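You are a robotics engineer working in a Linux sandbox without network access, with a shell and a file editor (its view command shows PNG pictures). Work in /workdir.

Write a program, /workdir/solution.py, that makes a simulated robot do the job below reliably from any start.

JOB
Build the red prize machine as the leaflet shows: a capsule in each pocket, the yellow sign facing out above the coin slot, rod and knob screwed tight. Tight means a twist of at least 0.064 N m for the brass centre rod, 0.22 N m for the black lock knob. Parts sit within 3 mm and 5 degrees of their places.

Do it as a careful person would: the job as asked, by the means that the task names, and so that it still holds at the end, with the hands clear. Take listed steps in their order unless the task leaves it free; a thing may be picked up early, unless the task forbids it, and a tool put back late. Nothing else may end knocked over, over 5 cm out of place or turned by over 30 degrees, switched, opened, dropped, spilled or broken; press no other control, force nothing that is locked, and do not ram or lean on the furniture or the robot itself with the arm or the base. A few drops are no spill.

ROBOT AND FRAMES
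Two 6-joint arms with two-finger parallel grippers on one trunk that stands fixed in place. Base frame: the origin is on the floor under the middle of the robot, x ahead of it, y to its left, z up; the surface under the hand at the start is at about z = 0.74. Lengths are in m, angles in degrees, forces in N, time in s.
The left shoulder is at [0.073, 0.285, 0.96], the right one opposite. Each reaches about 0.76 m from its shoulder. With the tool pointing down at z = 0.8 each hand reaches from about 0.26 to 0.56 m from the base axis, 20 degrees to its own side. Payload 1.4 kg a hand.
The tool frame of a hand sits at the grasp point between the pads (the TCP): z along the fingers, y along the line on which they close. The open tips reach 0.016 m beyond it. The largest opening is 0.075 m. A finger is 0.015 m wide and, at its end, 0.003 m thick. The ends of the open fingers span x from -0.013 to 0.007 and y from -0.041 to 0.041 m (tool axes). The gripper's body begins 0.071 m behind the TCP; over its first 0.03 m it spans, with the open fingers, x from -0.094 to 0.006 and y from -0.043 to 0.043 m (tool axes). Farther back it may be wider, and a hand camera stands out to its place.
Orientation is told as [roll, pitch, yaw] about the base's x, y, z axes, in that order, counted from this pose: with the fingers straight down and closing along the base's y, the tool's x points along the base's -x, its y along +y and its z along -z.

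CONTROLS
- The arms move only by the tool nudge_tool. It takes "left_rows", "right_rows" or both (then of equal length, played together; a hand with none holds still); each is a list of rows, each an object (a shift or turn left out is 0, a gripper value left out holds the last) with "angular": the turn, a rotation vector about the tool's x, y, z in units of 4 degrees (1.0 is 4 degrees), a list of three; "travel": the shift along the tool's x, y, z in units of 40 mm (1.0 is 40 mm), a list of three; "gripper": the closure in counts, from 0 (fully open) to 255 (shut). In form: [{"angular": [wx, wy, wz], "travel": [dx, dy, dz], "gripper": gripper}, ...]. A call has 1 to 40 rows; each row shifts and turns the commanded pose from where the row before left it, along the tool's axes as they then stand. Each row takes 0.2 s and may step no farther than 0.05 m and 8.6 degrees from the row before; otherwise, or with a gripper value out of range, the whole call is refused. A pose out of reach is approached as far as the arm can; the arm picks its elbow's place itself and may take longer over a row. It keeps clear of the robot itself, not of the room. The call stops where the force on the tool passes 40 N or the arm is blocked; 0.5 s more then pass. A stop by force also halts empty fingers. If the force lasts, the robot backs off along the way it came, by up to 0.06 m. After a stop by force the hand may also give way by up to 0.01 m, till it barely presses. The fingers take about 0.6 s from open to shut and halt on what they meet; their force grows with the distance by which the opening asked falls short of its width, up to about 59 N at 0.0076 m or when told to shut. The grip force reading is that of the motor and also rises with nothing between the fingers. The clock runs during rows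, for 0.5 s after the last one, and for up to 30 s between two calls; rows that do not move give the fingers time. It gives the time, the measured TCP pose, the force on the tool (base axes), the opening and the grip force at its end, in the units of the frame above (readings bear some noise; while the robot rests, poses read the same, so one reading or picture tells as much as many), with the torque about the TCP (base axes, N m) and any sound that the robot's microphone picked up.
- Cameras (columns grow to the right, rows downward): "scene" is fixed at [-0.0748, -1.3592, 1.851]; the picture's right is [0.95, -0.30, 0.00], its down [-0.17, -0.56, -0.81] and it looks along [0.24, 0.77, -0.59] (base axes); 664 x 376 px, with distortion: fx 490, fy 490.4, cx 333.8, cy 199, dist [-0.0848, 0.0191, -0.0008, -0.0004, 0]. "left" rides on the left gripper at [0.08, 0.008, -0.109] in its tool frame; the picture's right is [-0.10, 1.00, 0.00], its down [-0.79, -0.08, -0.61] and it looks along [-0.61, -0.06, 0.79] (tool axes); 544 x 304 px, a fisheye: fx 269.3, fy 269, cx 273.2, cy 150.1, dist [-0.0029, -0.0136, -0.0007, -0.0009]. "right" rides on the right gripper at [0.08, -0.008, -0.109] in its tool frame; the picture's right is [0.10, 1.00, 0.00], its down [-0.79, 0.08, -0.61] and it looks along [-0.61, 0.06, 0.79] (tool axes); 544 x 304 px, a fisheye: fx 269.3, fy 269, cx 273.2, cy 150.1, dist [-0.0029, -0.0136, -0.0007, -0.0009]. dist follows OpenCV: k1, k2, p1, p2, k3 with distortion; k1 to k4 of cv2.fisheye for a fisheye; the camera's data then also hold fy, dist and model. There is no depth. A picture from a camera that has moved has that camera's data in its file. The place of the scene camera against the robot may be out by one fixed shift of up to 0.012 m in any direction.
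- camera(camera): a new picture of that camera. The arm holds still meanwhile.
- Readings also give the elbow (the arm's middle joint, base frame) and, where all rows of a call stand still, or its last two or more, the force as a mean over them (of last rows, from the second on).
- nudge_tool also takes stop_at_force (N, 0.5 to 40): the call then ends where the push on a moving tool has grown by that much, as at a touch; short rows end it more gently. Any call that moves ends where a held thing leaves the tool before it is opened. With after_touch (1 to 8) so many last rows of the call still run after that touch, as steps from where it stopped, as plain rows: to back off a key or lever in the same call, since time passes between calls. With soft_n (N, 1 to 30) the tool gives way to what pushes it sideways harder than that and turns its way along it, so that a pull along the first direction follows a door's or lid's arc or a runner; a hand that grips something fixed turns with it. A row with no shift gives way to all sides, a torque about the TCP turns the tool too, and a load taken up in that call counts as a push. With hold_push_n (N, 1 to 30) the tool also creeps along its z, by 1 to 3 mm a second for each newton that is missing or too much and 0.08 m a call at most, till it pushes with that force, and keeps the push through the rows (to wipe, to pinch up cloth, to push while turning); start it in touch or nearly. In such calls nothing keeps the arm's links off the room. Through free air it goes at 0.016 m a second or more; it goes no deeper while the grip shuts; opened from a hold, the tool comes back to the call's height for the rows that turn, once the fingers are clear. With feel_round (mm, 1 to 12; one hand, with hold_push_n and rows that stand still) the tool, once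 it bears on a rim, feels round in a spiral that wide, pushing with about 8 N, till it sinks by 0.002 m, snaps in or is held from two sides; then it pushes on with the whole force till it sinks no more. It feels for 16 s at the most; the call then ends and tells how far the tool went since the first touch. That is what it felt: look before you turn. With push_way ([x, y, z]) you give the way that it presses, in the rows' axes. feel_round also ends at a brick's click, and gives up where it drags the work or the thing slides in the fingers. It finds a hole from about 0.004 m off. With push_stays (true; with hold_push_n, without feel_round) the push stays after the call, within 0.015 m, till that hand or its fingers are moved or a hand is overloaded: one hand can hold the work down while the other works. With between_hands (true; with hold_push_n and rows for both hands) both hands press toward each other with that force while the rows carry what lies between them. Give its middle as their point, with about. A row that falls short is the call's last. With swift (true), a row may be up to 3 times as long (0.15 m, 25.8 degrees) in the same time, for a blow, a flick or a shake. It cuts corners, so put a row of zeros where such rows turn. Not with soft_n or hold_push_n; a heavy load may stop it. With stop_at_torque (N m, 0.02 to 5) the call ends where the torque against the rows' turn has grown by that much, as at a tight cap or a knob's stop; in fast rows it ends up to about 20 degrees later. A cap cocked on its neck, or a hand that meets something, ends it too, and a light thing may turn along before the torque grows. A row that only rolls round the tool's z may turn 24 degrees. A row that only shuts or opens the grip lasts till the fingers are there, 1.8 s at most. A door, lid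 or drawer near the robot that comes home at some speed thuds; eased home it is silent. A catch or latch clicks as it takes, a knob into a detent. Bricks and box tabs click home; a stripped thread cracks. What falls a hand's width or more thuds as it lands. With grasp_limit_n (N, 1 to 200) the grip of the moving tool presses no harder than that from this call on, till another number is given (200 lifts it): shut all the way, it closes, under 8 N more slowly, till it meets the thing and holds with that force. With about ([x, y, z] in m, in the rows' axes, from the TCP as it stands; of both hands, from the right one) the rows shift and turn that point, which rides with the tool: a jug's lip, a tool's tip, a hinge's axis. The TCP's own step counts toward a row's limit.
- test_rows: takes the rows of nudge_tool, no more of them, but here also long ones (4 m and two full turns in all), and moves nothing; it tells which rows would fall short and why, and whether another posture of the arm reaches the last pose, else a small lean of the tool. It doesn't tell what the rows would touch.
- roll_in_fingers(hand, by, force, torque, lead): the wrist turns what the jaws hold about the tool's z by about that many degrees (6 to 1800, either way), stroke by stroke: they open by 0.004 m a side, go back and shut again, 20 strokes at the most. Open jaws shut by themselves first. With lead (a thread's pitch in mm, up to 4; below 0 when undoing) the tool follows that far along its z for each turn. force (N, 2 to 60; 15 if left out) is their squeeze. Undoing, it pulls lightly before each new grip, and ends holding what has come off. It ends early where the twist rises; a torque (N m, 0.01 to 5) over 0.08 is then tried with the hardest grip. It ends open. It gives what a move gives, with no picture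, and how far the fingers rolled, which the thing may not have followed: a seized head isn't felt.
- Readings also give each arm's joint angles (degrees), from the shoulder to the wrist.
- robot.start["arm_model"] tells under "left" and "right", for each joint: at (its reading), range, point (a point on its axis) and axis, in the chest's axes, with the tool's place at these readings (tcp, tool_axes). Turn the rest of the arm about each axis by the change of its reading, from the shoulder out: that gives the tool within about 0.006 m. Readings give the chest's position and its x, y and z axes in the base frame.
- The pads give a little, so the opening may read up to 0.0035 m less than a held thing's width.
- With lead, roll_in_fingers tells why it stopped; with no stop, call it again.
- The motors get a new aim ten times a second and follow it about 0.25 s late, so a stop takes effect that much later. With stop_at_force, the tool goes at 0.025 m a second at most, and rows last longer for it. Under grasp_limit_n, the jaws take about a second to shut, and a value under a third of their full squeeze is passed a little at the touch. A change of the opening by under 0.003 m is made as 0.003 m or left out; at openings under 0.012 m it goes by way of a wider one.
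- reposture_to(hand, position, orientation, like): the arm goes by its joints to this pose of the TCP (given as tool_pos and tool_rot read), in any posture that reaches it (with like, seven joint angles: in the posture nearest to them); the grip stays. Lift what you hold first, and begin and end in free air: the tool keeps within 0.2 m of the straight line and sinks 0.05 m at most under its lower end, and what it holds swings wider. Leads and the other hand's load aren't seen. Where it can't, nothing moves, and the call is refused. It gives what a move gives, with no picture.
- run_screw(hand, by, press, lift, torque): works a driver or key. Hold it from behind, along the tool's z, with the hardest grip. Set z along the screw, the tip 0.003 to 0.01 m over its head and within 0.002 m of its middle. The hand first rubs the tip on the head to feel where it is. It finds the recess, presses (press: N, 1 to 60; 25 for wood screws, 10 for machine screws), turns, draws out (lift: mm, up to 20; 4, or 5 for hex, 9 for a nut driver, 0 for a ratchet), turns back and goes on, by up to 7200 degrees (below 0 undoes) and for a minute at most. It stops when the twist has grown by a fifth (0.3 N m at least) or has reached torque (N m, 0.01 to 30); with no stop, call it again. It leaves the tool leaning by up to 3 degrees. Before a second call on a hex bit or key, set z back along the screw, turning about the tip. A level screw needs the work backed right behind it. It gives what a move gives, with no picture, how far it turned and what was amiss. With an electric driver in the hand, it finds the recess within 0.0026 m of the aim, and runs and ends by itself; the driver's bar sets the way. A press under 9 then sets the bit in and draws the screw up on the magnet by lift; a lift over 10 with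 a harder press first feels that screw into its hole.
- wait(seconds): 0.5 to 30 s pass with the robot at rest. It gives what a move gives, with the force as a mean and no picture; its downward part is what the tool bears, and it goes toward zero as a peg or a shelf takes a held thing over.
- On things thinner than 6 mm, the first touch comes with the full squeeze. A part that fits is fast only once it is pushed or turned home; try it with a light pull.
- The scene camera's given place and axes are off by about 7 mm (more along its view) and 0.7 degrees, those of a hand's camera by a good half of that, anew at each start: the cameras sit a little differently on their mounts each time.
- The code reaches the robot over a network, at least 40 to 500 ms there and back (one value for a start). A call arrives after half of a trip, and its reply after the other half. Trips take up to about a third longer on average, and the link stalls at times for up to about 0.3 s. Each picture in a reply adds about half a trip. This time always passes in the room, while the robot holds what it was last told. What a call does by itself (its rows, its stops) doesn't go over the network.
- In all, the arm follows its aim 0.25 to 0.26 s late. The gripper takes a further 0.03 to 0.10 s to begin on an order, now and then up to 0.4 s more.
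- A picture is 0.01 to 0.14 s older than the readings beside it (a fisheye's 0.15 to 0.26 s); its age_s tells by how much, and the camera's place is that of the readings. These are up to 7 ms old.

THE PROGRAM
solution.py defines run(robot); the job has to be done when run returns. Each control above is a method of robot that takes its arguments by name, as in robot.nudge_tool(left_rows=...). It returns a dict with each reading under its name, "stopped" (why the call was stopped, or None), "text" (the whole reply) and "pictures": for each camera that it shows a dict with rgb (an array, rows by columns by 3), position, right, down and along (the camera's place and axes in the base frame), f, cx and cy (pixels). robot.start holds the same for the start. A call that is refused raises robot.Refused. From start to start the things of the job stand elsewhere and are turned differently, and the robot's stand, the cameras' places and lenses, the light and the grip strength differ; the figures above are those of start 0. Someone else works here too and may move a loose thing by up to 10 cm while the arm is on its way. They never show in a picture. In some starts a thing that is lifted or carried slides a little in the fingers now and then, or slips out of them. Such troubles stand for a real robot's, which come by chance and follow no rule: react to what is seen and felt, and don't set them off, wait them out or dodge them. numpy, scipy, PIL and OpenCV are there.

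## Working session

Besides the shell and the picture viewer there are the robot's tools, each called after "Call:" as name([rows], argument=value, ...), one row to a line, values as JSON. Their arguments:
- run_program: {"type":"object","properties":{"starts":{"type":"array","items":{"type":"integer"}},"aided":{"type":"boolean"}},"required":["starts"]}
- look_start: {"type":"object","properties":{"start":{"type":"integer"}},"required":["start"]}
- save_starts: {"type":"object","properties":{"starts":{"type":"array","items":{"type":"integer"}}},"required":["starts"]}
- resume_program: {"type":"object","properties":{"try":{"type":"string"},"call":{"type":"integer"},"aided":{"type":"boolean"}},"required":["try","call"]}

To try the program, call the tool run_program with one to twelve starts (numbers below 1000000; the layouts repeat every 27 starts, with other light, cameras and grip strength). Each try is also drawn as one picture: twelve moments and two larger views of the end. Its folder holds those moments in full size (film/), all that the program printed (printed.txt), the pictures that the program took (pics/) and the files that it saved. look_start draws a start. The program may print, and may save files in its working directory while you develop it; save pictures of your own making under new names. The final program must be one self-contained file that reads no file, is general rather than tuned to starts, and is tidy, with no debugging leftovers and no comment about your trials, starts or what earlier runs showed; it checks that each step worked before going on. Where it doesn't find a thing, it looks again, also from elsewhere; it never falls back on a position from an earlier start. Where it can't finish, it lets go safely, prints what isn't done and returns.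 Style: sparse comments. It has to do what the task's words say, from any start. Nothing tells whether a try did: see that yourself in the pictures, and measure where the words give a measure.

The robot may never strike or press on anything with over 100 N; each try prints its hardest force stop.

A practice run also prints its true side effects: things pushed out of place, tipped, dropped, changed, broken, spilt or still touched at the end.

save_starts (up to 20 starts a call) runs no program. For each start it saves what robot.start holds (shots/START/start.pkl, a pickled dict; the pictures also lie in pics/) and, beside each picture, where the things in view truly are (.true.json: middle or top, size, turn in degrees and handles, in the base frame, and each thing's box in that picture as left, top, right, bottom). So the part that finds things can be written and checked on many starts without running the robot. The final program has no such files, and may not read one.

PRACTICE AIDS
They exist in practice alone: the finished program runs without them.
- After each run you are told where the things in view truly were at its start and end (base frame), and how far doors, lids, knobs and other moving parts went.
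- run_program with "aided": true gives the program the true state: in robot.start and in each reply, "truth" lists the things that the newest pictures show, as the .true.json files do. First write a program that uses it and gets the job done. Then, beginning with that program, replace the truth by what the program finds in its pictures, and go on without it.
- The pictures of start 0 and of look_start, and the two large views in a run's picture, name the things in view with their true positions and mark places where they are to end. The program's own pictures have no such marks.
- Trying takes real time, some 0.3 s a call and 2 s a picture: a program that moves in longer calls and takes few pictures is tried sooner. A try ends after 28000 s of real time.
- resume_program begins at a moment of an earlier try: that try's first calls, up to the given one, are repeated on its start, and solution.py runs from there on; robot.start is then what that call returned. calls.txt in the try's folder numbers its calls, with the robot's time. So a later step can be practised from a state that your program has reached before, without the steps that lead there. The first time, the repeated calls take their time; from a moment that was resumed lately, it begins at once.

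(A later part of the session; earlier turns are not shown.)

```bash
cd /workdir && cat src/a_head.py src/b_kin.py src/d_parts.py src/d_robot.py src/e_room.py
```

```text
"""Builds the prize machine: wheel, capsules, rod, posts, panes, lid, knob.

Each arm is calibrated from pictures of the base. Parts are found and followed by fitting
their edges in the hand cameras' pictures, on the table, in the fingers and on the machine.
"""
import itertools
import math
import os
from collections import namedtuple
from contextlib import suppress

os.environ.setdefault("OPENBLAS_NUM_THREADS", "1")

import cv2
import numpy as np
from scipy.sparse import coo_matrix
from scipy.sparse.csgraph import dijkstra
from scipy.spatial.transform import Rotation

DEG = math.pi / 180
TABLE = 0.74
UP = np.array([0.0, 0.0, 1.0])
HANDS = ("left", "right")


class Trouble(Exception):
    """A step did not work."""


# ---------------------------------------------------------------- poses

def frame(rot=None, pos=(0, 0, 0)):
    T = np.eye(4)
    if rot is not None:
        T[:3, :3] = rot
    T[:3, 3] = pos
    return T


def inverse(T):
    return frame(T[:3, :3].T, -T[:3, :3].T @ T[:3, 3])


def apply(T, points):
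    return np.asarray(points) @ T[:3, :3].T + T[:3, 3]


def rotation(vector):
    return cv2.Rodrigues(np.array(vector, float))[0]


def rotvec(rot):
    return Rotation.from_matrix(rot).as_rotvec()


def shift(x=0.0, y=0.0, z=0.0):
    return frame(pos=(x, y, z))


def yawed(angle, pos=(0, 0, 0)):
    return frame(rotation(UP * angle), pos)


def pitched(angle):
    return frame(rotation([0, angle, 0]))


def nudged(T, twist, centre=None):
    """T shifted by twist[:3] and turned by twist[3:] about centre, in base axes."""
    centre = T[:3, 3] if centre is None else centre
    rot = rotation(twist[3:])
    return frame(rot, centre + twist[:3] - rot @ centre) @ T


def twist_between(A, B, centre=None):
    centre = A[:3, 3] if centre is None else centre
    D = B @ inverse(A)
    return np.r_[apply(D, centre) - centre, rotvec(D[:3, :3])]


def heading(T):
    return math.atan2(T[1, 0] - T[0, 1], T[0, 0] + T[1, 1])


def lean(T):
    return math.acos(min(1.0, max(-1.0, T[2, 2])))


def wrap(angle, period=2 * math.pi):
    return (angle + period / 2) % period - period / 2


def unit(v):
    return v / (np.linalg.norm(v, axis=-1, keepdims=True) + 1e-12)


def skew(v):
    return np.array([[0, -v[2], v[1]], [v[2], 0, -v[0]], [-v[1], v[0], 0]])


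def spread(*sigmas):
    """One-sigma twists (columns) from shifts in mm and turns in degrees."""
    return np.diag(np.array(sigmas, float) * np.repeat([0.001, DEG], 3))


DOWN = frame(np.diag([-1.0, 1.0, -1.0]))


# ---------------------------------------------------------------- kinematics

UPPER_ARM, FOREARM, FOREARM_RISE, WRIST = 0.264, 0.245, 0.06, 0.074
STRAIGHT = math.atan2(FOREARM_RISE, FOREARM)
SHOULDER = np.array([0.02, 0.96])
TCP_FROM_WRIST = np.array([0.044, 0.0, 0.1663])
JOINT_RANGE = np.radians([[-148, 173], [-88, 118], [2, 175], [-88, 88], [2, 178], [-118, 118]])
STIFFNESS = np.array([80.0, 80.0, 80.0, 10.0, 10.0, 10.0])
STICKING = np.radians([0.2, 0.5, -0.6, 0.35, 0.3, 0.3])
CAL_MEAN = np.r_[np.zeros(6), np.radians([0.4, 0.5, 0.2]), np.zeros(11)]
CAL_SIGMA = np.r_[np.radians([1.0, 0.8, 1.2, 3, 3, 4, 0.5, 0.4, 0.3]), [0.003] * 3, [0.3 * DEG] * 3,
                  0.01, 0.007, 0.004, [0.4 * DEG] * 2]


def about(axis, angles):
    i, j = (axis + 1) % 3, (axis + 2) % 3
    rot = np.zeros(np.shape(angles) + (3, 3))
    rot[..., axis, axis] = 1
    rot[..., i, i] = rot[..., j, j] = np.cos(angles)
    rot[..., j, i] = np.sin(angles)
    rot[..., i, j] = -np.sin(angles)
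    return rot


class Arm:
    """One arm. Joint angles are counted as on the right arm; cal holds how the readings err:
    six joint offsets, three sags, the camera's shift and turn, the arm's shift and lean."""

    def __init__(self, name):
        self.name = name
        self.side = 1 if name == "left" else -1
        self.foot = np.array([0.06, 0.3 * self.side, 0.0])
        self.range = JOINT_RANGE.copy()
        if self.side > 0:
            self.range[0] = -self.range[0, ::-1]
        self.cal = CAL_MEAN.copy()
        self.mounts = []
        self.joints = self.aim = self.command = self.mount = self.window = None
        self.held = self.grasp = self.source = None
        self.opening = 0.075
        self.adrift = False

    def chain(self, q):
        """The tool's pose, and the places of shoulder, elbow, both wrist joints and the motor beside them."""
        swing = about(2, q[..., 0])
        out, pitch = swing[..., 0], q[..., 1] + q[..., 2]
        shoulder = self.foot + out * SHOULDER[0] + UP * SHOULDER[1]
        elbow = shoulder + (swing @ about(1, q[..., 1]))[..., 2] * UPPER_ARM
        bend = elbow + swing @ about(1, pitch - math.pi / 2) @ [FOREARM, 0, FOREARM_RISE]
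        rot = swing @ about(1, pitch + q[..., 3] - math.pi)
        wrist = bend - rot[..., 2] * WRIST
        T = np.zeros(q.shape[:-1] + (4, 4))
        T[..., :3, :3] = rot @ about(0, math.pi / 2 - q[..., 4]) @ about(2, -q[..., 5]) @ DOWN[:3, :3]
        T[..., :3, 3] = wrist + T[..., :3, :3] @ TCP_FROM_WRIST
        T[..., 3, 3] = 1
        return T, np.stack([shoulder, elbow, bend, wrist, wrist + rot[..., 0] * 0.07], -2)

    def forward(self, q):
        return self.chain(q)[0]

    def backward(self, T):
        """Joint angles for poses; NaN where the arm is too short."""
        wrist = T[..., :3, 3] - T[..., :3, :3] @ TCP_FROM_WRIST - self.foot
        swing = np.arctan2(wrist[..., 1], wrist[..., 0])
        rot = about(2, -swing) @ T[..., :3, :3] @ DOWN[:3, :3]
        sway = np.arcsin(np.clip(rot[..., 1, 2], -1, 1))
        pitch = np.arctan2(rot[..., 0, 2], rot[..., 2, 2])
        roll = np.arctan2(-rot[..., 1, 0], rot[..., 1, 1])
        r = np.hypot(wrist[..., 0], wrist[..., 1]) + WRIST * np.sin(pitch) - SHOULDER[0]
        z = wrist[..., 2] + WRIST * np.cos(pitch) - SHOULDER[1]
        fore, span = math.hypot(FOREARM, FOREARM_RISE), np.hypot(r, z)
        stretch = (span ** 2 - UPPER_ARM ** 2 - fore ** 2) / (2 * UPPER_ARM * fore)
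        fold = np.where(stretch < 1.02, np.arccos(np.clip(stretch, -1, 1)), np.nan)
        lift = np.arctan2(r, z) - np.arctan2(fore * np.sin(fold), UPPER_ARM + fore * np.cos(fold))
        elbow = fold + STRAIGHT
        bend = wrap(pitch + math.pi - lift - elbow)
        return np.stack([swing, lift, elbow, bend, math.pi / 2 + sway, roll], -1)

    def error(self, q, cal=None):
        cal = self.cal if cal is None else cal
        pitch = q[..., 1] + q[..., 2] + q[..., 3] - math.pi
        error = np.zeros(q.shape) + cal[:6]
        error[..., 1] += cal[6] * np.sin(q[..., 1])
        error[..., 3] -= cal[7] * np.sin(pitch)
        error[..., 4] += cal[8] * np.cos(q[..., 4])
        return error

    def stand(self, cal=None):
        cal = self.cal if cal is None else cal
        return nudged(np.eye(4), np.r_[cal[15:], 0], self.foot + UP * SHOULDER[1])

    def tool(self, q=None, cal=None):
        """Where the tool truly is at these readings."""
        q = self.joints if q is None else q
        return self.stand(cal) @ self.forward(q + self.error(q, cal))

    def solve(self, T):
        """The readings at which the tool truly is at T."""
        q = self.backward(inverse(self.stand()) @ T)
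        return q - self.error(q - self.cal[:6])

    def margin(self, q):
        """Degrees to the nearest joint stop, 1.5 mm of spare reach counting as one; negative out of reach."""
        spare = 129 * (1 - np.cos(np.maximum(q[..., 2] - STRAIGHT, 0))) - 1.5
        stops = np.minimum(q - self.range[:, 0], self.range[:, 1] - q).min(-1) / DEG
        return np.nan_to_num(np.minimum(stops, spare / 1.5), nan=-90.0)

    def lens(self, cal=None):
        """The camera's pose in the tool frame."""
        cal = self.cal if cal is None else cal
        return self.mount @ frame(rotation(cal[12:15]), cal[9:12])

    def note_mount(self, mount):
        self.mounts.append(twist_between(self.mount, mount) if self.mounts else np.zeros(6))
        step = self.mounts[-1] / len(self.mounts)
        self.mount = mount if self.mount is None else nudged(self.mount, step)

    def jacobian(self, q, centre):
        """The tool's twist about centre for a radian of each joint (columns)."""
        T = self.tool(q + 1e-5 * np.eye(7, 6))
        rates = (T[:6] @ inverse(T[6]) - np.eye(4)) / 1e-5
        return np.vstack([(rates @ np.r_[centre, 1])[:, :3].T, rates[:, 2, 1], rates[:, 0, 2], rates[:, 1, 0]])

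    def play(self, q, centre):
        """One-sigma twists about centre by which the hand may lie off its calibrated pose."""
        turns = self.jacobian(q, centre) * np.radians([0.1, 0.08, 0.1, 0.25, 0.25, 0.3])
        return np.hstack([turns, spread(0.4, 0.4, 0.4, 0.05, 0.05, 0.05)])

    def strain(self, q, centre, force, torque=(0, 0, 0)):
        """How far beyond q the joints must aim for the tool to exert this at centre."""
        return self.jacobian(q, centre).T @ np.r_[force, torque] / STIFFNESS

    def burden(self, q):
        """How far beyond q the joints must aim to bear the held part."""
        if not self.held:
            return np.zeros(6)
        return self.strain(q, apply(self.tool(q) @ self.grasp, self.held.shape.middle), UP * self.held.shape.weight)


# ---------------------------------------------------------------- the kit (origins at the foot, z up)

DECK, DRIVE_TOP, CORNER, POCKET = 0.092, 0.102, 0.057, 0.03
QUARTERS = np.arange(4) * math.pi / 2
CORNERS = [(x, y) for x in (-CORNER, CORNER) for y in (-CORNER, CORNER)]


def grooved(z):
    side = [(-7, -7), (-2.2, -7), (-2.2, -3.7), (2.2, -3.7), (2.2, -7)]
    return outline([tuple(apply(yawed(a), (x / 1000, y / 1000, z))) for a in QUARTERS for x, y in side], 0.002)


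def block(name, hx, hy, height, slots=(), grain=2.0):
    return Shape(name, [rectangle(hx, hy, height), rectangle(hx, hy, 0, 0.008), *slots], [Box(hx, hy, 0, height)], grain=grain)


BASE = Shape("base", [rectangle(0.07, 0.07, DECK), rectangle(0.07, 0.07, 0.002, 0.006), uprights(0.07, 0.07, 0, DECK, 0.006),
              rectangle(0.0112, 0.0112, DRIVE_TOP, 0.003), circle(0.004, DRIVE_TOP)]
             + [rectangle(0.0077, 0.0077, DECK, 0.003, x, y) for x, y in CORNERS],
             [Box(0.07, 0.07, 0, DECK), Box(0.011, 0.011, DECK, DRIVE_TOP),
              Box(0.034, 0.002, 0.002, 0.087, y=-0.072), Box(0.025, 0.011, 0.04, 0.07, y=-0.081)])
WHEEL = Shape("wheel", [circle(0.0491, 0.014), circle(0.0491, 0, 0.006), circle(0.012, 0.0359), circle(0.0065, 0.0359, 0.002)]
              + [circle(0.0148, 0.014, 0.003, POCKET * math.cos(a), POCKET * math.sin(a)) for a in QUARTERS],
              [Cylinder(0.049, 0, 0.014, sides=False), Cylinder(0.012, 0.014, 0.036)], 0.9)
CAPSULE = Shape("capsule", [circle(0.0139, 0.001, 0.002), circle(0.0139, 0.01, 0.002)],
                [Cylinder(0.0139, 0, 0.01), Ball(0.0093, 0.016), Cylinder(0.0137, 0.01, 0.0195, clear=True),
                 Ball(0.0137, 0.0195, clear=True)], 0.1, yellowness)
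ROD = Shape("rod", [circle(0.0037, 0, 0.002), circle(0.0057, 0.0077, 0.002), circle(0.0057, 0.12, 0.002), circle(0.0037, 0.133, 0.002)],
            [Cylinder(0.0037, 0, 0.0077), Cylinder(0.00575, 0.0077, 0.12), Cylinder(0.0038, 0.12, 0.133)], 1.1, yellowness)
POST = Shape("post", [grooved(0.124), grooved(0), uprights(0.0068, 0.0068, 0, 0.124), uprights(0.0021, 0.0068, 0, 0.124, 0.008),
                      uprights(0.0068, 0.0021, 0, 0.124, 0.008)], [Box(0.0069, 0.0069, 0, 0.1234)], 0.55)
PANE_EDGES = [rectangle(0.053, 0.0014, z) for z in (0, 0.0063, 0.0939, 0.1)] + [uprights(0.053, 0.0015, 0.006, 0.094, 0.006)]
PANE_SOLIDS = [Box(0.053, 0.0015, 0, 0.0063), Box(0.053, 0.0015, 0.0939, 0.1), Box(0.052, 0.0015, 0, 0.093, clear=True)]
PANE = Shape("pane", PANE_EDGES, PANE_SOLIDS, 0.45, blueness)
SIGN = Shape("sign pane", PANE_EDGES + [outline([(x, -0.0017, z) for x, z in
                                    ((-0.0425, 0.046), (0.0425, 0.046), (0.0425, 0.087), (-0.0425, 0.087))])],
             PANE_SOLIDS + [Box(0.042, 0.0002, 0.0465, 0.0865, y=-0.0015)], 0.45,
             lambda rgb: np.maximum(blueness(rgb), yellowness(rgb)))
LID = Shape("lid", [rectangle(0.0698, 0.0698, 0.0098), rectangle(0.0698, 0.0698, 0), circle(0.0166, 0.0278), circle(0.0064, 0.028, 0.002)],
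            [Box(0.07, 0.07, 0, 0.0098), Cylinder(0.0168, 0.0098, 0.0275)], 3.0)
KNOB = Shape("knob", [circle(0.015, 0, 0.002), circle(0.015, 0.016), circle(0.0132, 0.0185, 0.002)],
             [Cylinder(0.015, 0, 0.016), Cylinder(0.0132, 0.016, 0.0185, sides=False)], 0.3)
POST_RACK = block("post rack", 0.096, 0.03, 0.035)
PANE_ROW = (-0.054, -0.018, 0.018, 0.054)
PANE_RACK = block("pane rack", 0.0663, 0.071, 0.022, [rectangle(0.054, 0.0026, 0.022, 0.01, y=y) for y in PANE_ROW], 3.0)
TRAY = block("capsule tray", 0.099, 0.0285, 0.011)

WARM = (WOOD, YELLOW)
SLOTS = {POST_RACK: [(POST, shift(x, 0, 0.005)) for x in (-0.072, -0.036, 0, 0.036)] + [(ROD, shift(0.072, 0, 0.005))],
         PANE_RACK: [(shape, shift(0, y, 0.005)) for shape, y in zip((SIGN, PANE, PANE, PANE), PANE_ROW)],
         TRAY: [(CAPSULE, shift(x, 0, 0.004)) for x in (-0.0705, -0.0235, 0.0235, 0.0705)]}


def spots(radius, z, places):
    return np.vstack([circle(radius, z, 0.008, x, y) for x, y in places])


def bars(z, ys):
    return np.vstack([line((-0.055, y, z), (0.055, y, z), 0.018) for y in ys])


CAPSULE_ROW = [(x, 0) for x in (-0.0705, -0.0235, 0.0235, 0.0705)]
PATTERNS = {
    LID: Pattern(90, ((RED,), 1, rectangle(0.064, 0.064, 0.01, 0.016)), ((RED,), -1, rectangle(0.08, 0.08, 0.01, 0.02))),
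    WHEEL: Pattern(90, ((WHITE,), 0.6, circle(0.046, 0.014, 0.014)), ((WHITE,), -0.6, circle(0.057, 0.014, 0.018)),
                   ((DARK, BLACK), 0.5, spots(0.009, 0.014, [(POCKET, 0), (0, POCKET), (-POCKET, 0), (0, -POCKET)])),
                   ((DARK, BLACK), -0.5, circle(0.046, 0.014, 0.014))),
    KNOB: Pattern(1, ((DIMNESS,), 1.5, circle(0.009, 0.014, 0.005)), ((BLACK, DARK), 0.2, circle(0.009, 0.014, 0.005)),
                  ((DIMNESS,), -1.5, circle(0.024, 0.014, 0.012)), ((RED, WHITE, WOOD), -0.3, circle(0.024, 0.014, 0.012))),
    TRAY: Pattern(180, (WARM, 1, spots(0.006, 0.018, CAPSULE_ROW)), (WARM, -0.6, rectangle(0.1, 0.025, 0.018, 0.02)),
                  (WARM, -0.4, spots(0.002, 0.018, [(-0.047, 0), (0, 0), (0.047, 0)]))),
    POST_RACK: Pattern(360, (WARM, 0.8, rectangle(0.09, 0.024, 0.035, 0.014)), (WARM, -0.8, rectangle(0.107, 0.041, 0.035, 0.018)),
                       ((GOLD,), 0.2, [(0.072, 0, 0.115)]), ((GOLD,), 0.2, [(0.072, 0, 0.07)])),
    PANE_RACK: Pattern(360, ((BLUE,), 0.7, bars(0.102, PANE_ROW)), ((BLUE,), -0.4, bars(0.102, (-0.036, 0, 0.036))),
                       (WARM, 0.5, rectangle(0.06, 0.065, 0.022, 0.02)), (WARM, -0.5, rectangle(0.077, 0.082, 0.022, 0.022)),
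                       ((GOLD,), 0.3, line((-0.045, -0.055, 0.072), (0.045, -0.055, 0.072), 0.018))),
}
PORTABLE = (WHEEL, KNOB, LID)


# ---------------------------------------------------------------- the robot's bulk

FINGER = np.array([[16, 8, 3], [9, 11, 5], [2, 14, 7], [-6, 20, 9], [-14, 27, 11], [-22, 34, 14], [-31, 42, 17],
                   [-42, 56, 22], [-52, 80, 26], [-58, 94, 29], [-71, 94, 29]]) / 1000
HAND_BALLS = np.array([(x, y, -86, 19) for x in (-80, -56, -32, -8) for y in (-28, 0, 28)]
                      + [(-44, 0, -120, 38), (-44, 0, -150, 38), (4, 0, -122, 16), (28, 0, -122, 16),
                         (54, 0, -120, 16), (84, 0, -118, 24)]) / 1000
STAND = Body(Shape("stand", [np.zeros((0, 6))], [Box(0.15, 0.42, 0.6, 0.92, x=-0.02), Box(0.06, 0.08, 0.9, 1.6, x=-0.04)]),
             np.eye(4))


def finger_pieces(opening):
    """Convex pieces of both fingers and of the slide that bears them, in the tool frame."""
    pieces = []
    for side in (-1, 1):
        rings = [[(x, side * (opening / 2 + y), z) for x in (0.006, -reach) for y in (0, thick)]
                 for z, reach, thick in FINGER]
        pieces += [np.array(a + b) for a, b in zip(rings, rings[1:])]
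    for y in np.linspace(-0.066, 0.044, 6):
        pieces.append(np.array(list(itertools.product((0.008, -0.094), (y, y + 0.022), (-0.06, -0.1)))))
    return pieces


def finger_points(opening):
    return np.array([(x, side * (opening / 2 + y), z, 0) for side in (-1, 1) for z, reach, thick in FINGER
                     for x in np.linspace(0.006, -reach, 2 + int(reach / 0.011)) for y in (0, thick)])


def carried(T, balls):
    """Balls given in the tool frame, at each of the tool poses T."""
    points = balls[:, :3] @ np.swapaxes(T[..., :3, :3], -1, -2) + T[..., None, :3, 3]
    return np.concatenate([points, np.broadcast_to(balls[:, 3:], points.shape[:-1] + (1,))], -1)


def link_balls(arm, q):
    shoulder, elbow, bend, wrist, motor = np.moveaxis(apply(arm.stand(), arm.chain(q + arm.error(q))[1]), -2, 0)
    points = [shoulder + (elbow - shoulder) * t for t in (0.5, 0.75, 1)]
    points += [elbow + (bend - elbow) * t for t in (0.2, 0.4, 0.6, 0.8, 1)] + [wrist, motor, motor + 0.3 * (bend - wrist)]
    points = np.stack(points, -2)
    return np.concatenate([points, np.broadcast_to([[0.048]] * 8 + [[0.042]] * 3, points.shape[:-1] + (1,))], -1)


def rough_balls(arm, q, opening):
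    """A coarse hull of the whole arm, for keeping the arms apart."""
    fingers = [(x, side * (opening / 2 + y), z, r) for side in (-1, 1) for x, y, z, r in
               ((-0.003, 0.002, 0.005, 0.012), (-0.012, 0.006, -0.02, 0.02), (-0.02, 0.012, -0.05, 0.028),
                (-0.065, 0.012, -0.06, 0.028))]
    return np.concatenate([carried(arm.tool(q), np.vstack([fingers, HAND_BALLS])), link_balls(arm, q)], -2)


# ---------------------------------------------------------------- free space

LEAFLET_END = -0.25


class Room:
    """What stands on the table, and ways for the arms between it."""

    def __init__(self, arms):
        self.arms = arms
        self.bodies = []
        self.floor, self.wall, self.bounds = TABLE + 0.145, 0.66, None
        self.rng = np.random.default_rng(1)

    def stake_out(self):
        """The things all stand on the table and before the leaflet, so the space between them is safe."""
        points, large = (np.vstack([body.skin for body in self.bodies if body.shape is not but]) for but in (None, KNOB))
        self.floor, self.wall = TABLE, large[large[:, 1] > LEAFLET_END, 0].max() + 0.03
        self.bounds = points[:, :2].min(0) - 0.03, points[:, :2].max(0) + 0.03

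    def elbowroom(self, outlines, points, bounded=True):
        """How far points on the table are from these outlines and from the bounds."""
        step, (low, high) = 0.0025, self.bounds
        xs, ys = np.meshgrid(*(np.arange(a, b, step) for a, b in zip(low, high)))
        free = (np.pad(((xs < self.wall - 0.01) | (ys < LEAFLET_END))[1:-1, 1:-1], 1) | (not bounded)).astype(np.uint8)
        for outline in outlines:
            cv2.fillConvexPoly(free, cv2.convexHull(((outline[:, :2] - low) / step).round().astype(np.int32)), 0)
        cells = ((points[..., :2] - low) / step).round().astype(int).clip(0, np.array(free.shape[::-1]) - 1)
        return cv2.distanceTransform(free, cv2.DIST_L2, 5)[cells[..., 1], cells[..., 0]] * step

    def other(self, arm):
        return next(a for a in self.arms if a is not arm)

    def standing(self, but=()):
        held = [arm.held for arm in self.arms]
        return [b for b in self.bodies if b not in held and b not in but]

    def gaps(self, balls, bodies, far=0.06):
        """For each row of balls, the least distance to the bodies."""
        flat = balls.reshape(-1, 4)
        gaps = np.full(len(flat), far)
        for body in bodies:
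            offset = flat[:, :3] - body.middle
            near = np.flatnonzero(np.einsum("ij,ij->i", offset, offset) < (body.shape.size + gaps + flat[:, 3]) ** 2)
            if len(near):
                gaps[near] = np.minimum(gaps[near], body.distance(flat[near, :3]) - flat[near, 3])
        return gaps.reshape(balls.shape[:-1]).min(-1)

    def clearance(self, arm, q, opening=None, but=(), loaded=True, alone=False, yielding=()):
        """The room left round the arm, with what it holds, at each row of joint readings."""
        q = np.atleast_2d(q)
        opening = arm.opening if opening is None else opening
        hand = [finger_points(opening), HAND_BALLS]
        if loaded and arm.held:
            skin = apply(arm.grasp, arm.held.shape.skin)
            hand.append(np.c_[skin, np.zeros(len(skin))])
        balls = np.concatenate([carried(arm.tool(q), np.vstack(hand)), link_balls(arm, q)[:, 3:]], 1)
        room = np.minimum(self.gaps(balls, self.standing([*but, *yielding]) + [STAND]), self.gaps(balls, yielding) + 0.005)
        room = np.minimum(room, (balls[..., 2] - balls[..., 3]).min(1) - self.floor)
        wall = self.wall + 0.3 * (balls[..., 2] - TABLE) + 2 * np.maximum(LEAFLET_END - balls[..., 1], 0)
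        room = np.minimum(room, (wall - balls[..., 0] - balls[..., 3]).min(1))
        shoulder, elbow = np.moveaxis(arm.chain(q)[1][:, :2, None], 1, 0)
        offsets, bone = balls[:, :-8, :3] - shoulder, unit(elbow - shoulder)
        offsets = offsets - bone * (offsets * bone).sum(-1, keepdims=True).clip(-0.03, UPPER_ARM)
        room = np.minimum(room, (np.linalg.norm(offsets, axis=-1) - balls[:, :-8, 3]).min(1) - 0.05)
        other = self.other(arm)
        if not alone:
            mine, theirs = rough_balls(arm, q, opening), rough_balls(other, other.joints, other.opening)
            if loaded and arm.held:
                mine = np.concatenate([mine, carried(arm.tool(q), hand[2][::4])], 1)
            squares = (mine[..., :3] ** 2).sum(-1)[..., None] + (theirs[:, :3] ** 2).sum(1) - 2 * mine[..., :3] @ theirs[:, :3].T
            apart = np.sqrt(np.maximum(squares, 0)) - mine[..., 3:] - theirs[:, 3]
            room = np.minimum(room, apart.min((1, 2)) - 0.02)
            if other.held:
                room = np.minimum(room, self.gaps(balls, [other.held]))
        return room

    def between(self, arm, a, b, step=0.012):
        return np.linspace(a, b, 2 + int(self.effort(a, b) / step))

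    @staticmethod
    def effort(a, b):
        return np.linalg.norm((b - a) * [0.45, 0.4, 0.35, 0.22, 0.2, 0.1], axis=-1)

    def passable(self, arm, a, b, wanted):
        """Whether the straight way in joint space is free; wanted(q) is the room asked for."""
        way = self.between(arm, a, b)[1:-1]
        for some in (way[2::5], np.delete(way, np.s_[2::5], 0)):
            if len(some) and (self.clearance(arm, some) < wanted(some)).any():
                return False
        return True

    def route(self, arm, goal, room):
        """Joint readings to pass through on a way to goal that leaves this much room, or None."""
        ends = np.array([arm.joints, goal])
        tight = np.minimum(self.clearance(arm, ends), room) - 0.002

        def wanted(q):
            return np.minimum((tight + 0.25 * self.effort(q[:, None], ends)).min(1), room)

        if self.passable(arm, *ends, wanted):
            return ends
        tools = arm.tool(ends)
        nodes = [arm.solve(shift(z=z) @ T @ shift(z=-back)) for T in tools for z in (0, 0.03, 0.07, 0.12) for back in (0, 0.04)]
        blend = self.rng.uniform(-0.1, 1.1, (120, 1))
        nodes += list(ends[0] + (ends[1] - ends[0]) * blend + [0, -0.15, -0.15, 0, 0, 0]
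                      + self.rng.normal(0, 1, (120, 6)) * [0.25, 0.25, 0.25, 0.3, 0.2, 0.3])
        nodes = np.array(nodes)
        nodes = nodes[arm.margin(nodes) > 3]
        nodes = np.vstack([ends, nodes[self.clearance(arm, nodes) > wanted(nodes)][:70]])
        cost = self.effort(nodes[:, None], nodes[None]) + 0.03
        checked = {(0, 1): False}
        cost[0, 1] = cost[1, 0] = np.inf
        while len(checked) < 250:
            before = dijkstra(cost, indices=0, return_predecessors=True)[1]
            if before[1] < 0:
                return None
            chain = [1]
            while chain[-1]:
                chain.append(before[chain[-1]])
            for a, b in zip(chain, chain[1:]):
                key = (min(a, b), max(a, b))
                if key not in checked:
                    checked[key] = self.passable(arm, nodes[a], nodes[b], wanted)
                if not checked[key]:
                    cost[a, b] = cost[b, a] = np.inf
                    break
            else:
                return nodes[chain[::-1]]
        return None

    def outlooks(self, arm, target, distance, elevation, stray, count):
        """Joint readings from which the camera has target near the spot above the fingers, and the camera's poses."""
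        draw = self.rng.uniform
        rays = about(2, draw(-math.pi, math.pi, count)) @ about(1, math.pi / 2 + draw(*elevation, count) * DEG)
        off = about(1, draw(-stray, stray, count) * DEG) @ about(0, -draw(13 - stray / 3, 18, count) * DEG)
        cameras = np.tile(np.eye(4), (count, 1, 1))
        cameras[:, :3, :3] = rays @ about(2, draw(-math.pi, math.pi, count)) @ off
        cameras[:, :3, 3] = target - rays[..., 2] * draw(*distance, (count, 1))
        q = arm.solve(cameras @ inverse(arm.lens()))
        good = arm.margin(q) > 6
        return q[good], cameras[good]

    def exposed(self, arm, eye, points, but=()):
        """The share of points that neither the things nor the other arm hide from eye."""
        other = self.other(arm)
        balls = rough_balls(other, other.joints, other.opening)
        rays, offsets = points - eye, balls[:, :3] - eye
        along = unit(rays) @ offsets.T
        hidden = (((offsets ** 2).sum(1) - along ** 2 < balls[:, 3] ** 2) & (along > 0)
                  & (along < np.linalg.norm(rays, axis=1)[:, None])).any(1)
        for body in self.standing(but):
            if np.linalg.norm(body.middle - points.mean(0)) < 0.3:
                hidden |= body.hides(eye, points, -0.0005)
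        return 1 - hidden.mean()
```

```bash
cd /workdir && cat src/f_rig.py src/g_find.py
```

```text
# ---------------------------------------------------------------- the robot

class Rig:
    """Moves the arms, takes pictures, and learns the arms' errors from every sight of the base."""

    def __init__(self, robot):
        self.robot = robot
        self.left, self.right = self.arms = [Arm(name) for name in HANDS]
        self.room = Room(self.arms)
        self.base = Body(BASE)
        self.belief = np.r_[np.zeros(3), CAL_MEAN, CAL_MEAN]
        self.doubt = np.diag(np.r_[1, 1, 1, CAL_SIGMA, CAL_SIGMA] ** 2)
        self.calibrated = False
        self.read(robot.start)
        for arm in self.arms:
            arm.aim = arm.command = arm.joints
            arm.window = View(robot.start["pictures"][arm.name])
            arm.window.blot([apply(arm.forward(arm.joints), piece) for opening in (0.02, 0.045, 0.075)
                             for piece in finger_pieces(opening)], [], 5)
            arm.note_mount(inverse(arm.forward(arm.joints)) @ arm.window.pose)

    def read(self, reply):
        for arm in self.arms:
            rot = Rotation.from_euler("xyz", reply[arm.name + "_tool_rot"], degrees=True).as_matrix()
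            arm.joints = arm.backward(frame(rot, reply[arm.name + "_tool_pos"]) @ DOWN)
            arm.opening = reply[arm.name + "_gripper_width"]
            if arm.held:
                arm.held.pose = arm.tool() @ arm.grasp

    def play(self, arm, path, opening=None, **options):
        """Aims at each row of joint readings in turn. False if something stopped the arm."""
        if np.isnan(path).any():
            raise Trouble(f"the {arm.name} arm does not reach")
        commands = np.array([arm.command] + [q + arm.burden(q) for q in path])
        poses, rows = arm.forward(commands), []
        for a, b in zip(poses, poses[1:]):
            step = inverse(a) @ b
            travel, turn = step[:3, 3] / 0.04, rotvec(step[:3, :3]) / (4 * DEG)
            parts = 1 + int(max(np.linalg.norm(travel) / 1.2, np.linalg.norm(turn) / 2.1))
            rows += [{"travel": (rotation(-turn * 4 * DEG * i / parts) @ travel / parts).tolist(),
                      "angular": (turn / parts).tolist()} for i in range(parts)]
        if opening is not None:
            rows[0]["gripper"] = int(np.clip(round(255 * (1 - opening / 0.075)), 0, 255))
        for first in range(0, len(rows), 40):
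            reply = self.robot.nudge_tool(**{arm.name + "_rows": rows[first:first + 40]}, **options)
            self.read(reply)
            if reply["stopped"] or "out of reach" in reply["text"] or "leant on" in reply["text"]:
                arm.aim = arm.command = arm.joints
                arm.adrift = True
                return False
        arm.aim, arm.command = np.array(path[-1]), commands[-1]
        return True

    def follow(self, arm, corners, pace=0.04, rest=1, **options):
        """Goes through joint readings on straight legs, easing in and out."""
        path = []
        for a, b in zip(corners, corners[1:]):
            for count in itertools.count(1):
                t = np.linspace(0, 1, count + 1)[:, None]
                leg = a + (b - a) * (0.5 * t + 0.5 * t * t * (3 - 2 * t))
                T = arm.forward(leg)
                turn = np.einsum("nij,nij->n", T[1:, :3, :3], T[:-1, :3, :3]).min()
                if np.linalg.norm(np.diff(T[:, :3, 3], axis=0), axis=1).max() < pace and turn > 1 + 2 * math.cos(pace * 3.4):
                    break
            path += list(leg[1:])
        return self.play(arm, path + [path[-1]] * rest, **options)

    def travel(self, arm, goal, opening=None, room=0.02):
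        """Takes a free way to the joint readings goal. False if there is none."""
        corners = self.room.route(arm, goal, room + 0.007 * bool(arm.held))
        if corners is None:
            return False
        corners = np.vstack([arm.aim, corners[1:]])
        if self.follow(arm, corners, 0.03 if arm.held else 0.04, opening=opening):
            return True
        legs = self.room.effort(corners[:-1], arm.joints) + self.room.effort(corners[1:], arm.joints)
        leg = np.argmin(legs - self.room.effort(corners[:-1], corners[1:]))
        self.follow(arm, np.vstack([arm.aim, corners[leg::-1]]), 0.02)
        return False

    def slide(self, arm, start, end, step=0.01, shake=0.0, **options):
        """Moves the tool straight from one pose to another; shaking frees the joints from sticking."""
        twist = twist_between(start, end)
        count = 1 + int(max(np.linalg.norm(twist[:3]), 0.15 * np.linalg.norm(twist[3:])) / step)
        path = arm.solve(np.array([nudged(start, twist * (i + 1) / count) for i in range(count)]))
        if arm.margin(path).min() < 0:
            raise Trouble(f"the {arm.name} arm does not reach")
        wobble = shake * (-1.0) ** (np.arange(count) // 2)
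        return self.play(arm, np.vstack([path + np.outer(wobble, STICKING), path[-1]]), **options)

    def settle(self, arm, pose, point=None, within=0.0007):
        """Brings the tool to pose with fading wobbles, which leave each joint in the middle of its play.
        Unless something is in its way, where the arm comes to rest also tells where its command truly lies."""
        goal = arm.solve(pose)
        if arm.margin(goal) < 0:
            raise Trouble(f"the {arm.name} arm does not reach")
        wobble = np.linspace(1.8, 0, 18) * (-1) ** np.arange(18)
        miss, total = np.inf, np.zeros(6)
        for _ in range(4):
            through = self.play(arm, goal + np.outer(np.r_[0, wobble], STICKING))
            before, miss = miss, np.linalg.norm(twist_between(arm.tool(), pose, point) * [1, 1, 0.5, 0.05, 0.05, 0.06])
            blocked = miss > max(0.003, 0.75 * before) and total.any()
            if not through:
                total[:] = 0
            elif arm.adrift or miss > within:
                drift = -total if blocked else (arm.joints - goal) * (1 if arm.adrift else 0.8)
                arm.aim, arm.command, arm.adrift, total = arm.aim + drift, arm.command + drift, False, total + drift
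            if miss < within or blocked:
                return

    def fingers(self, arm, opening, force=None):
        self.play(arm, [arm.aim] * 2, opening, **({} if force is None else {"grasp_limit_n": force}))

    def view(self, arm):
        view = View(self.robot.camera(camera=arm.name)["pictures"][arm.name])
        if len(arm.mounts) < 12:
            arm.note_mount(inverse(arm.forward(arm.joints)) @ view.pose)
        view.arm, view.joints = arm, arm.backward(view.pose @ inverse(arm.mount))
        view.pose = arm.tool(view.joints) @ arm.lens()
        other = self.room.other(arm)
        view.blot([apply(arm.tool(view.joints), p) for p in finger_pieces(arm.opening)], [], 3 if self.calibrated else 9)
        balls = np.vstack([carried(other.tool(), HAND_BALLS), link_balls(other, other.joints)])
        view.blot([apply(other.tool(), p) for p in finger_pieces(other.opening)], balls, 2 if self.calibrated else 20)
        return view

    def sighting(self, trace):
        """The base's pose before a camera, with the weight that it deserves."""
        view = trace.view
        motion = trace.motion(self.base.middle)
        cov = np.linalg.inv((motion.T * trace.sure) @ motion / Fit.NOISE ** 2 + np.diag([100.0] * 3 + [1.0] * 3))
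        play = view.arm.play(view.joints, self.base.middle)
        return view.arm, view.joints, inverse(view.pose) @ self.base.pose, np.linalg.cholesky(np.linalg.inv(cov + play @ play.T)).T

    def learn(self, sightings, keep=True):
        """Updates the base's place and both arms' errors."""
        def misfit(x, arm, joints, seen, weight):
            base, cal = yawed(x[2], (x[0], x[1], TABLE)), x[spans[arm]]
            return weight @ twist_between(base, arm.tool(joints, cal) @ arm.lens(cal) @ seen, apply(base, BASE.middle))

        spans = {self.left: np.arange(3, 23), self.right: np.arange(23, 43)}
        self.belief[:3] = *self.base.pos[:2], heading(self.base.pose)
        x = np.r_[self.belief[:3], self.left.cal, self.right.cal]
        for _ in range(2 if self.calibrated else 4):
            information = np.linalg.inv(self.doubt)
            slope = information @ (x - self.belief)
            for sighting in sightings:
                error = misfit(x, *sighting)
                rates = np.zeros((6, len(x)))
                for i in np.r_[0:3, spans[sighting[0]]]:
                    rates[:, i] = (misfit(x + 1e-6 * (np.arange(len(x)) == i), *sighting) - error) / 1e-6
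                trust = 1 / (1 + error @ error / (12 if self.calibrated else 100))
                information += trust * rates.T @ rates
                slope += trust * rates.T @ error
            x = x - np.linalg.solve(information, slope)
        for arm, span in spans.items():
            arm.cal = x[span]
        self.base.pose = yawed(x[2], (x[0], x[1], TABLE))
        if keep:
            self.belief, self.doubt = x, np.linalg.inv(information)

    def loosen_base(self, by=0.003):
        self.doubt[:3, :3] += np.diag([by, by, by / 0.1]) ** 2

    def park(self, arm):
        for room, y in itertools.product((0.02, 0.01), (0.45, 0.36)):
            goal = arm.backward(shift(0.27, y * arm.side, 1.03) @ pitched(-15 * DEG) @ DOWN)
            if self.room.effort(arm.joints, goal) < 0.03 or self.travel(arm, goal, room=room):
                return

    def look(self, arm, points, distance, elevation, liking=None, but=(), share=0.9, also=(), count=2500):
        """Takes a picture from where the camera sees points, and all it can of the sets in also. None if it cannot."""
        sets = [points, *also]
        target = np.mean([some.mean(0) for some in sets], axis=0)
        q, cameras = self.room.outlooks(arm, target, distance, elevation, 30 if also else 0, count)
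        merit = -self.room.effort(q, arm.joints) + (liking(q, cameras) if liking else 0)
        for some in sets if also else ():
            local = (some[::1 + len(some) // 40] - cameras[:, None, :3, 3]) @ cameras[:, :3, :3]
            merit += 2.5 * arm.window.shows(arm.window.pixels(local)).mean(1)
        tries = 0
        for some in np.array_split(np.argsort(-merit), 1 + len(q) // 20):
            for i in some[self.room.clearance(arm, q[some]) > 0.018] if len(some) else ():
                if tries < 5 and self.room.exposed(arm, cameras[i, :3, 3], points, but) >= share:
                    tries += 1
                    if self.travel(arm, q[i]):
                        return self.view(arm)
        return None

    def deck(self):
        return apply(self.base.pose, rectangle(0.072, 0.072, DECK + 0.001, 0.03)[:, :3])

    def frame_base(self, view, rough):
        """Moves the view till the base's edges match. Returns their trace, or None."""
        if rough:
            spots = table_grid(0.008).reshape(-1, 3)
            near = red_boxes(view, 0.07, DECK, spots[np.linalg.norm(spots - self.base.pos, axis=1) < 0.09])
            if near:
                turn = wrap(heading(near[0]) - heading(self.base.pose), math.pi / 2)
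                view.pose = self.base.pose @ inverse(yawed(heading(self.base.pose) + turn, near[0][:3, 3])) @ view.pose
            orbit = np.vstack([skew(self.base.middle - view.eye), np.eye(3)]) * 2 * DEG
            Fit([view], [self.base], {view: np.hstack([spread(6, 6, 6, 0.3, 0.3, 0.3), orbit])}, self.room.bodies)
        fit = Fit([view], [self.base], {view: spread(4, 4, 4, 1, 1, 1)}, self.room.bodies)
        share, count = fit.support(self.base)
        return fit.traces[0] if share > 0.7 and count > 80 else None

    def find_base(self):
        spots = table_grid(0.01).reshape(-1, 3)
        for (x, y), arm in itertools.product(((0.45, 0), (0.62, 0), (0.33, 0), (0.5, -0.2), (0.5, 0.2)), self.arms[::-1]):
            self.park(self.room.other(arm))
            view = self.look(arm, np.array([[x, y, TABLE + DECK]]), (0.32, 0.45), (45, 85))
            for pose in red_boxes(view, 0.07, DECK, spots)[:3] if view else ():
                self.base.pose, view.pose = pose, arm.tool(view.joints) @ arm.lens()
                trace = self.frame_base(view, True)
                if trace:
                    self.room.bodies.append(self.base)
                    return self.learn([self.sighting(trace)], keep=False)
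        raise Trouble("the base is not to be seen")

    def calibrate(self, count):
        """Looks at the base from many postures of each arm. Returns the views."""
        sightings, views = [], []
        for arm in self.arms[::-1]:
            self.park(self.room.other(arm))
            used = []

            def unlike(q, cameras):
                if len(used) < 2 and not self.calibrated or not used:
                    return -3 * np.linalg.norm(cameras[:, :3, 3] - self.base.middle, axis=1)
                return np.linalg.norm((q[:, None] - used) * [1, 1, 1, 1, 1.3, 0.5], axis=-1).min(1)

            for _ in range(2 * count):
                view = self.look(arm, self.deck(), (0.2, 0.42), (35, 85), unlike, share=0.5)
                trace = view and self.frame_base(view, len(used) < 4 and not self.calibrated)
                if trace:
                    used.append(view.joints)
                    views.append(view)
                    sightings.append(self.sighting(trace))
                    self.learn(sightings, keep=False)
                if len(used) == count:
                    break
            if len(used) < count / 2:
                raise Trouble(f"the {arm.name} hand got no good look at the base")
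        self.learn(sightings)
        self.calibrated = True
        for view in views:
            view.pose = view.arm.tool(view.joints) @ view.arm.lens()
        return views

    def glance(self, x, y):
        """A picture, from high up, of the table round this place."""
        for arm in sorted((arm for arm in self.arms if not arm.held), key=lambda arm: -y * arm.side):
            self.park(self.room.other(arm))
            view = self.look(arm, np.array([[x, y, TABLE]]), (0.3, 0.46), (48, 88), share=0,
                             liking=lambda q, cameras: np.abs(cameras[:, 1, 0]) + self.room.rng.uniform(0, 0.4, len(q)))
            if view:
                return [view]
        return []

    def track(self, views):
        """Follows the base in these pictures. False if they show that it is not where it was."""
        free = {view: view.arm.play(view.joints, view.eye) for view in views}
        before = self.base.pose
        fit = Fit(views, [self.base], {**free, self.base: spread(2, 2, 0, 0, 0, 1)}, self.room.bodies)
        good = [t for t in fit.traces if fit.support(self.base, t.view)[0] > 0.6 and t.sure.sum() > 50]
        if good:
            sightings = [self.sighting(trace) for trace in good]
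            if np.abs(twist_between(before, self.base.pose) * [1, 1, 0, 0, 0, 0.1]).max() > 0.0015:
                self.loosen_base()
            else:
                self.base.pose = before
            self.learn(sightings)
        else:
            fit.undo()
        for view in views:
            view.pose = view.arm.tool(view.joints) @ view.arm.lens()
        return bool(good) or fit.samples < 120 or fit.support(self.base)[0] > 0.5


# ---------------------------------------------------------------- finding things

LOOKOUTS = [(0.4, 0.05), (0.4, 0.33), (0.62, 0.3), (0.62, -0.05), (0.62, -0.3), (0.4, -0.33)]


def own_axes(body, twists):
    """Twists given in a body's axes about its origin, as twists in base axes about its middle."""
    shifts, turns = body.pose[:3, :3] @ twists[:3], body.pose[:3, :3] @ twists[3:]
    return np.vstack([shifts - skew(body.middle - body.pos) @ turns, turns])


class Finder(Rig):
    """Finds the kit on the table, and finds a thing again when it has been moved."""

    def refine(self, views, free, fixed=()):
        """Fits the free bodies, and the cameras within their play."""
        cameras = {view: view.arm.play(view.joints, view.eye) for view in views}
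        return Fit(views, list(free) + list(fixed), {**cameras, **free}, self.room.bodies)

    def riders(self, holder):
        return [body for body in self.room.bodies if body.holder is holder]

    def clearest(self, views, body, count=4):
        """The views that show the body best."""
        top = apply(body.pose, body.shape.skin[body.shape.skin[:, 2] > 0.3 * body.shape.height])
        others = [other for other in self.room.bodies if other is not body and other.holder is not body]
        merit = np.array([view.sees(top, others).mean() ** 2 * (view.eye - body.middle)[2]
                          / np.linalg.norm(view.eye - body.middle) ** 3 for view in views])
        return [views[i] for i in np.argsort(-merit)[:count] if merit[i] > 0.15 * merit.max()]

    def place(self, views, thing, doubt):
        """Fits a thing that stands on the table. Panes lean in their slots, so they are fitted one by one."""
        panes, fits = self.riders(thing) if thing.shape is PANE_RACK else [], []
        for share in (0.4, 0.7, 1.0):
            fits.append(self.refine(views, {thing: share * doubt * spread(6, 6, 0, 0, 0, 5)}, [] if panes else self.riders(thing)))
            fits[-1].undo()
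        fit = max(fits, key=lambda fit: fit.score(thing))
        fit.adopt()
        for pane in panes if fit.shows(thing, count=50) else ():
            before, pane.seat = pane.seat, pane.slot
            if not self.refine(views, {pane: own_axes(pane, spread(0.7, 0.7, 0, 4, 0, 0.3))}).shows(pane):
                pane.seat = before
            fit.adopt()
        return fit

    def spot(self, thing, views):
        """Searches the views for a thing that stands on the table. False if it is not seen."""
        before, others = thing.pose, [b for b in self.room.standing() if b is not thing and b.holder is None]
        poses, found = [pose for score, pose in PATTERNS[thing.shape].search(views) if score > 0.25], []
        if self.room.bounds and thing.shape in SLOTS:
            poses = [before] + [pose @ yawed(math.pi * (pose[:3, 0] @ before[:3, 0] < 0)) for pose in poses]
        for thing.pose in poses:
            if all(other.distance(thing.middle) > 0.012 for other in others):
                some = self.clearest(views, thing)
                self.place(some, thing, 1.0)
                fit = self.place(some, thing, 0.4)
                self.note('spot', fit, thing)
                if fit.shows(thing, 0.62, 30):
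                    return True
                if fit.shows(thing, 0.43 if thing.shape is TRAY else 0.55, 30):
                    found.append((fit.support(thing)[0], thing.pose))
        thing.pose = max(found, key=lambda entry: entry[0])[1] if found else before
        return bool(found)

    def search(self, things, views, places):
        """Finds the things in these views, and in more of them taken round the given places."""
        floor, self.room.floor = self.room.floor, TABLE + 0.145
        try:
            for scatter in (0.0, 0.05, 0.1):
                for place in places:
                    views = views + self.glance(*self.room.rng.normal(place, scatter))
                things = [thing for thing in things if not (views and self.spot(thing, views))]
                if not things:
                    return views
                places = LOOKOUTS if scatter else places
        finally:
            self.room.floor = floor
        raise Trouble(f"the {things[0].name} is not to be seen")

    def survey(self):
        """Finds the base, calibrates both arms on it, and finds all else."""
        self.find_base()
        views = self.calibrate(8)
        things = [Body(shape, shift(z=-9)) for shape in PATTERNS]
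        self.room.bodies += things + [Body(shape, seat, thing) for thing in things for shape, seat in SLOTS.get(thing.shape, ())]
        views = self.search(things, views, LOOKOUTS)
        self.room.stake_out()
        self.find_front(views)

    def every(self, *shapes):
        return [body for body in self.room.bodies if body.shape in shapes]

    def find_front(self, views):
        """Turns the model of the base so that its coin plate is on the one side that is not red."""
        plate = np.array(list(itertools.product(np.linspace(-0.027, 0.027, 7), [-0.0745], np.linspace(0.01, 0.08, 9))))
        others = [body for body in self.room.bodies if body is not self.base]
        for attempt in range(7):
            evidence = np.zeros(4)
            for (i, angle), view in itertools.product(enumerate(QUARTERS), views):
                pose = self.base.pose @ yawed(angle)
                points = apply(pose, plate)
                seen = view.sees(points, others) & (unit(points - view.eye) @ pose[:3, 1] > 0.2)
                evidence[i] += ((1 - 2 * redness(view.colours(view.project(points)[None])[0])) * seen).mean()
            order = np.argsort(-evidence)
            self.note('front %s' % evidence)
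            if evidence[order[0]] - evidence[order[1]] > 0.5 and evidence[order[0]] > -0.2:
                self.base.pose = self.base.pose @ yawed(QUARTERS[order[0]])
                return
            side = self.base.pose @ yawed(QUARTERS[order[attempt % 2]])
            for arm in sorted(self.arms, key=lambda arm: arm.side * side[1, 1]):
                self.park(self.room.other(arm))
                view = self.look(arm, apply(side, plate[::8]), (0.18, 0.4), (20, 70), share=0.6)
                if view:
                    views = views + [view]
                    break
        raise Trouble("the base's coin slot is not to be seen")

    def follow_base(self):
        """Finds the base again after it has been moved."""
        before = self.base.pose
        spots = table_grid(0.008).reshape(-1, 3)
        spots = spots[np.linalg.norm(spots - self.base.pos, axis=1) < 0.14]
        for _ in range(4):
            views = self.glance(*before[:2, 3])
            found = [yawed(heading(before) + wrap(heading(pose) - heading(before), math.pi / 2), pose[:3, 3])
                     for view in views for pose in red_boxes(view, 0.07, DECK, spots)]
            for self.base.pose in [before] + found if views else ():
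                for doubt in (1.0, 0.3):
                    fit = self.refine(views, {self.base: doubt * spread(7, 7, 0, 0, 0, 5)})
                self.note('base', fit, self.base)
                if fit.support(self.base)[0] > 0.7 and fit.support(self.base)[1] > 80:
                    return self.loosen_base(0.006)
            self.base.pose = before
        raise Trouble("the base is not to be seen")

    def note(self, *what):
        pass
```

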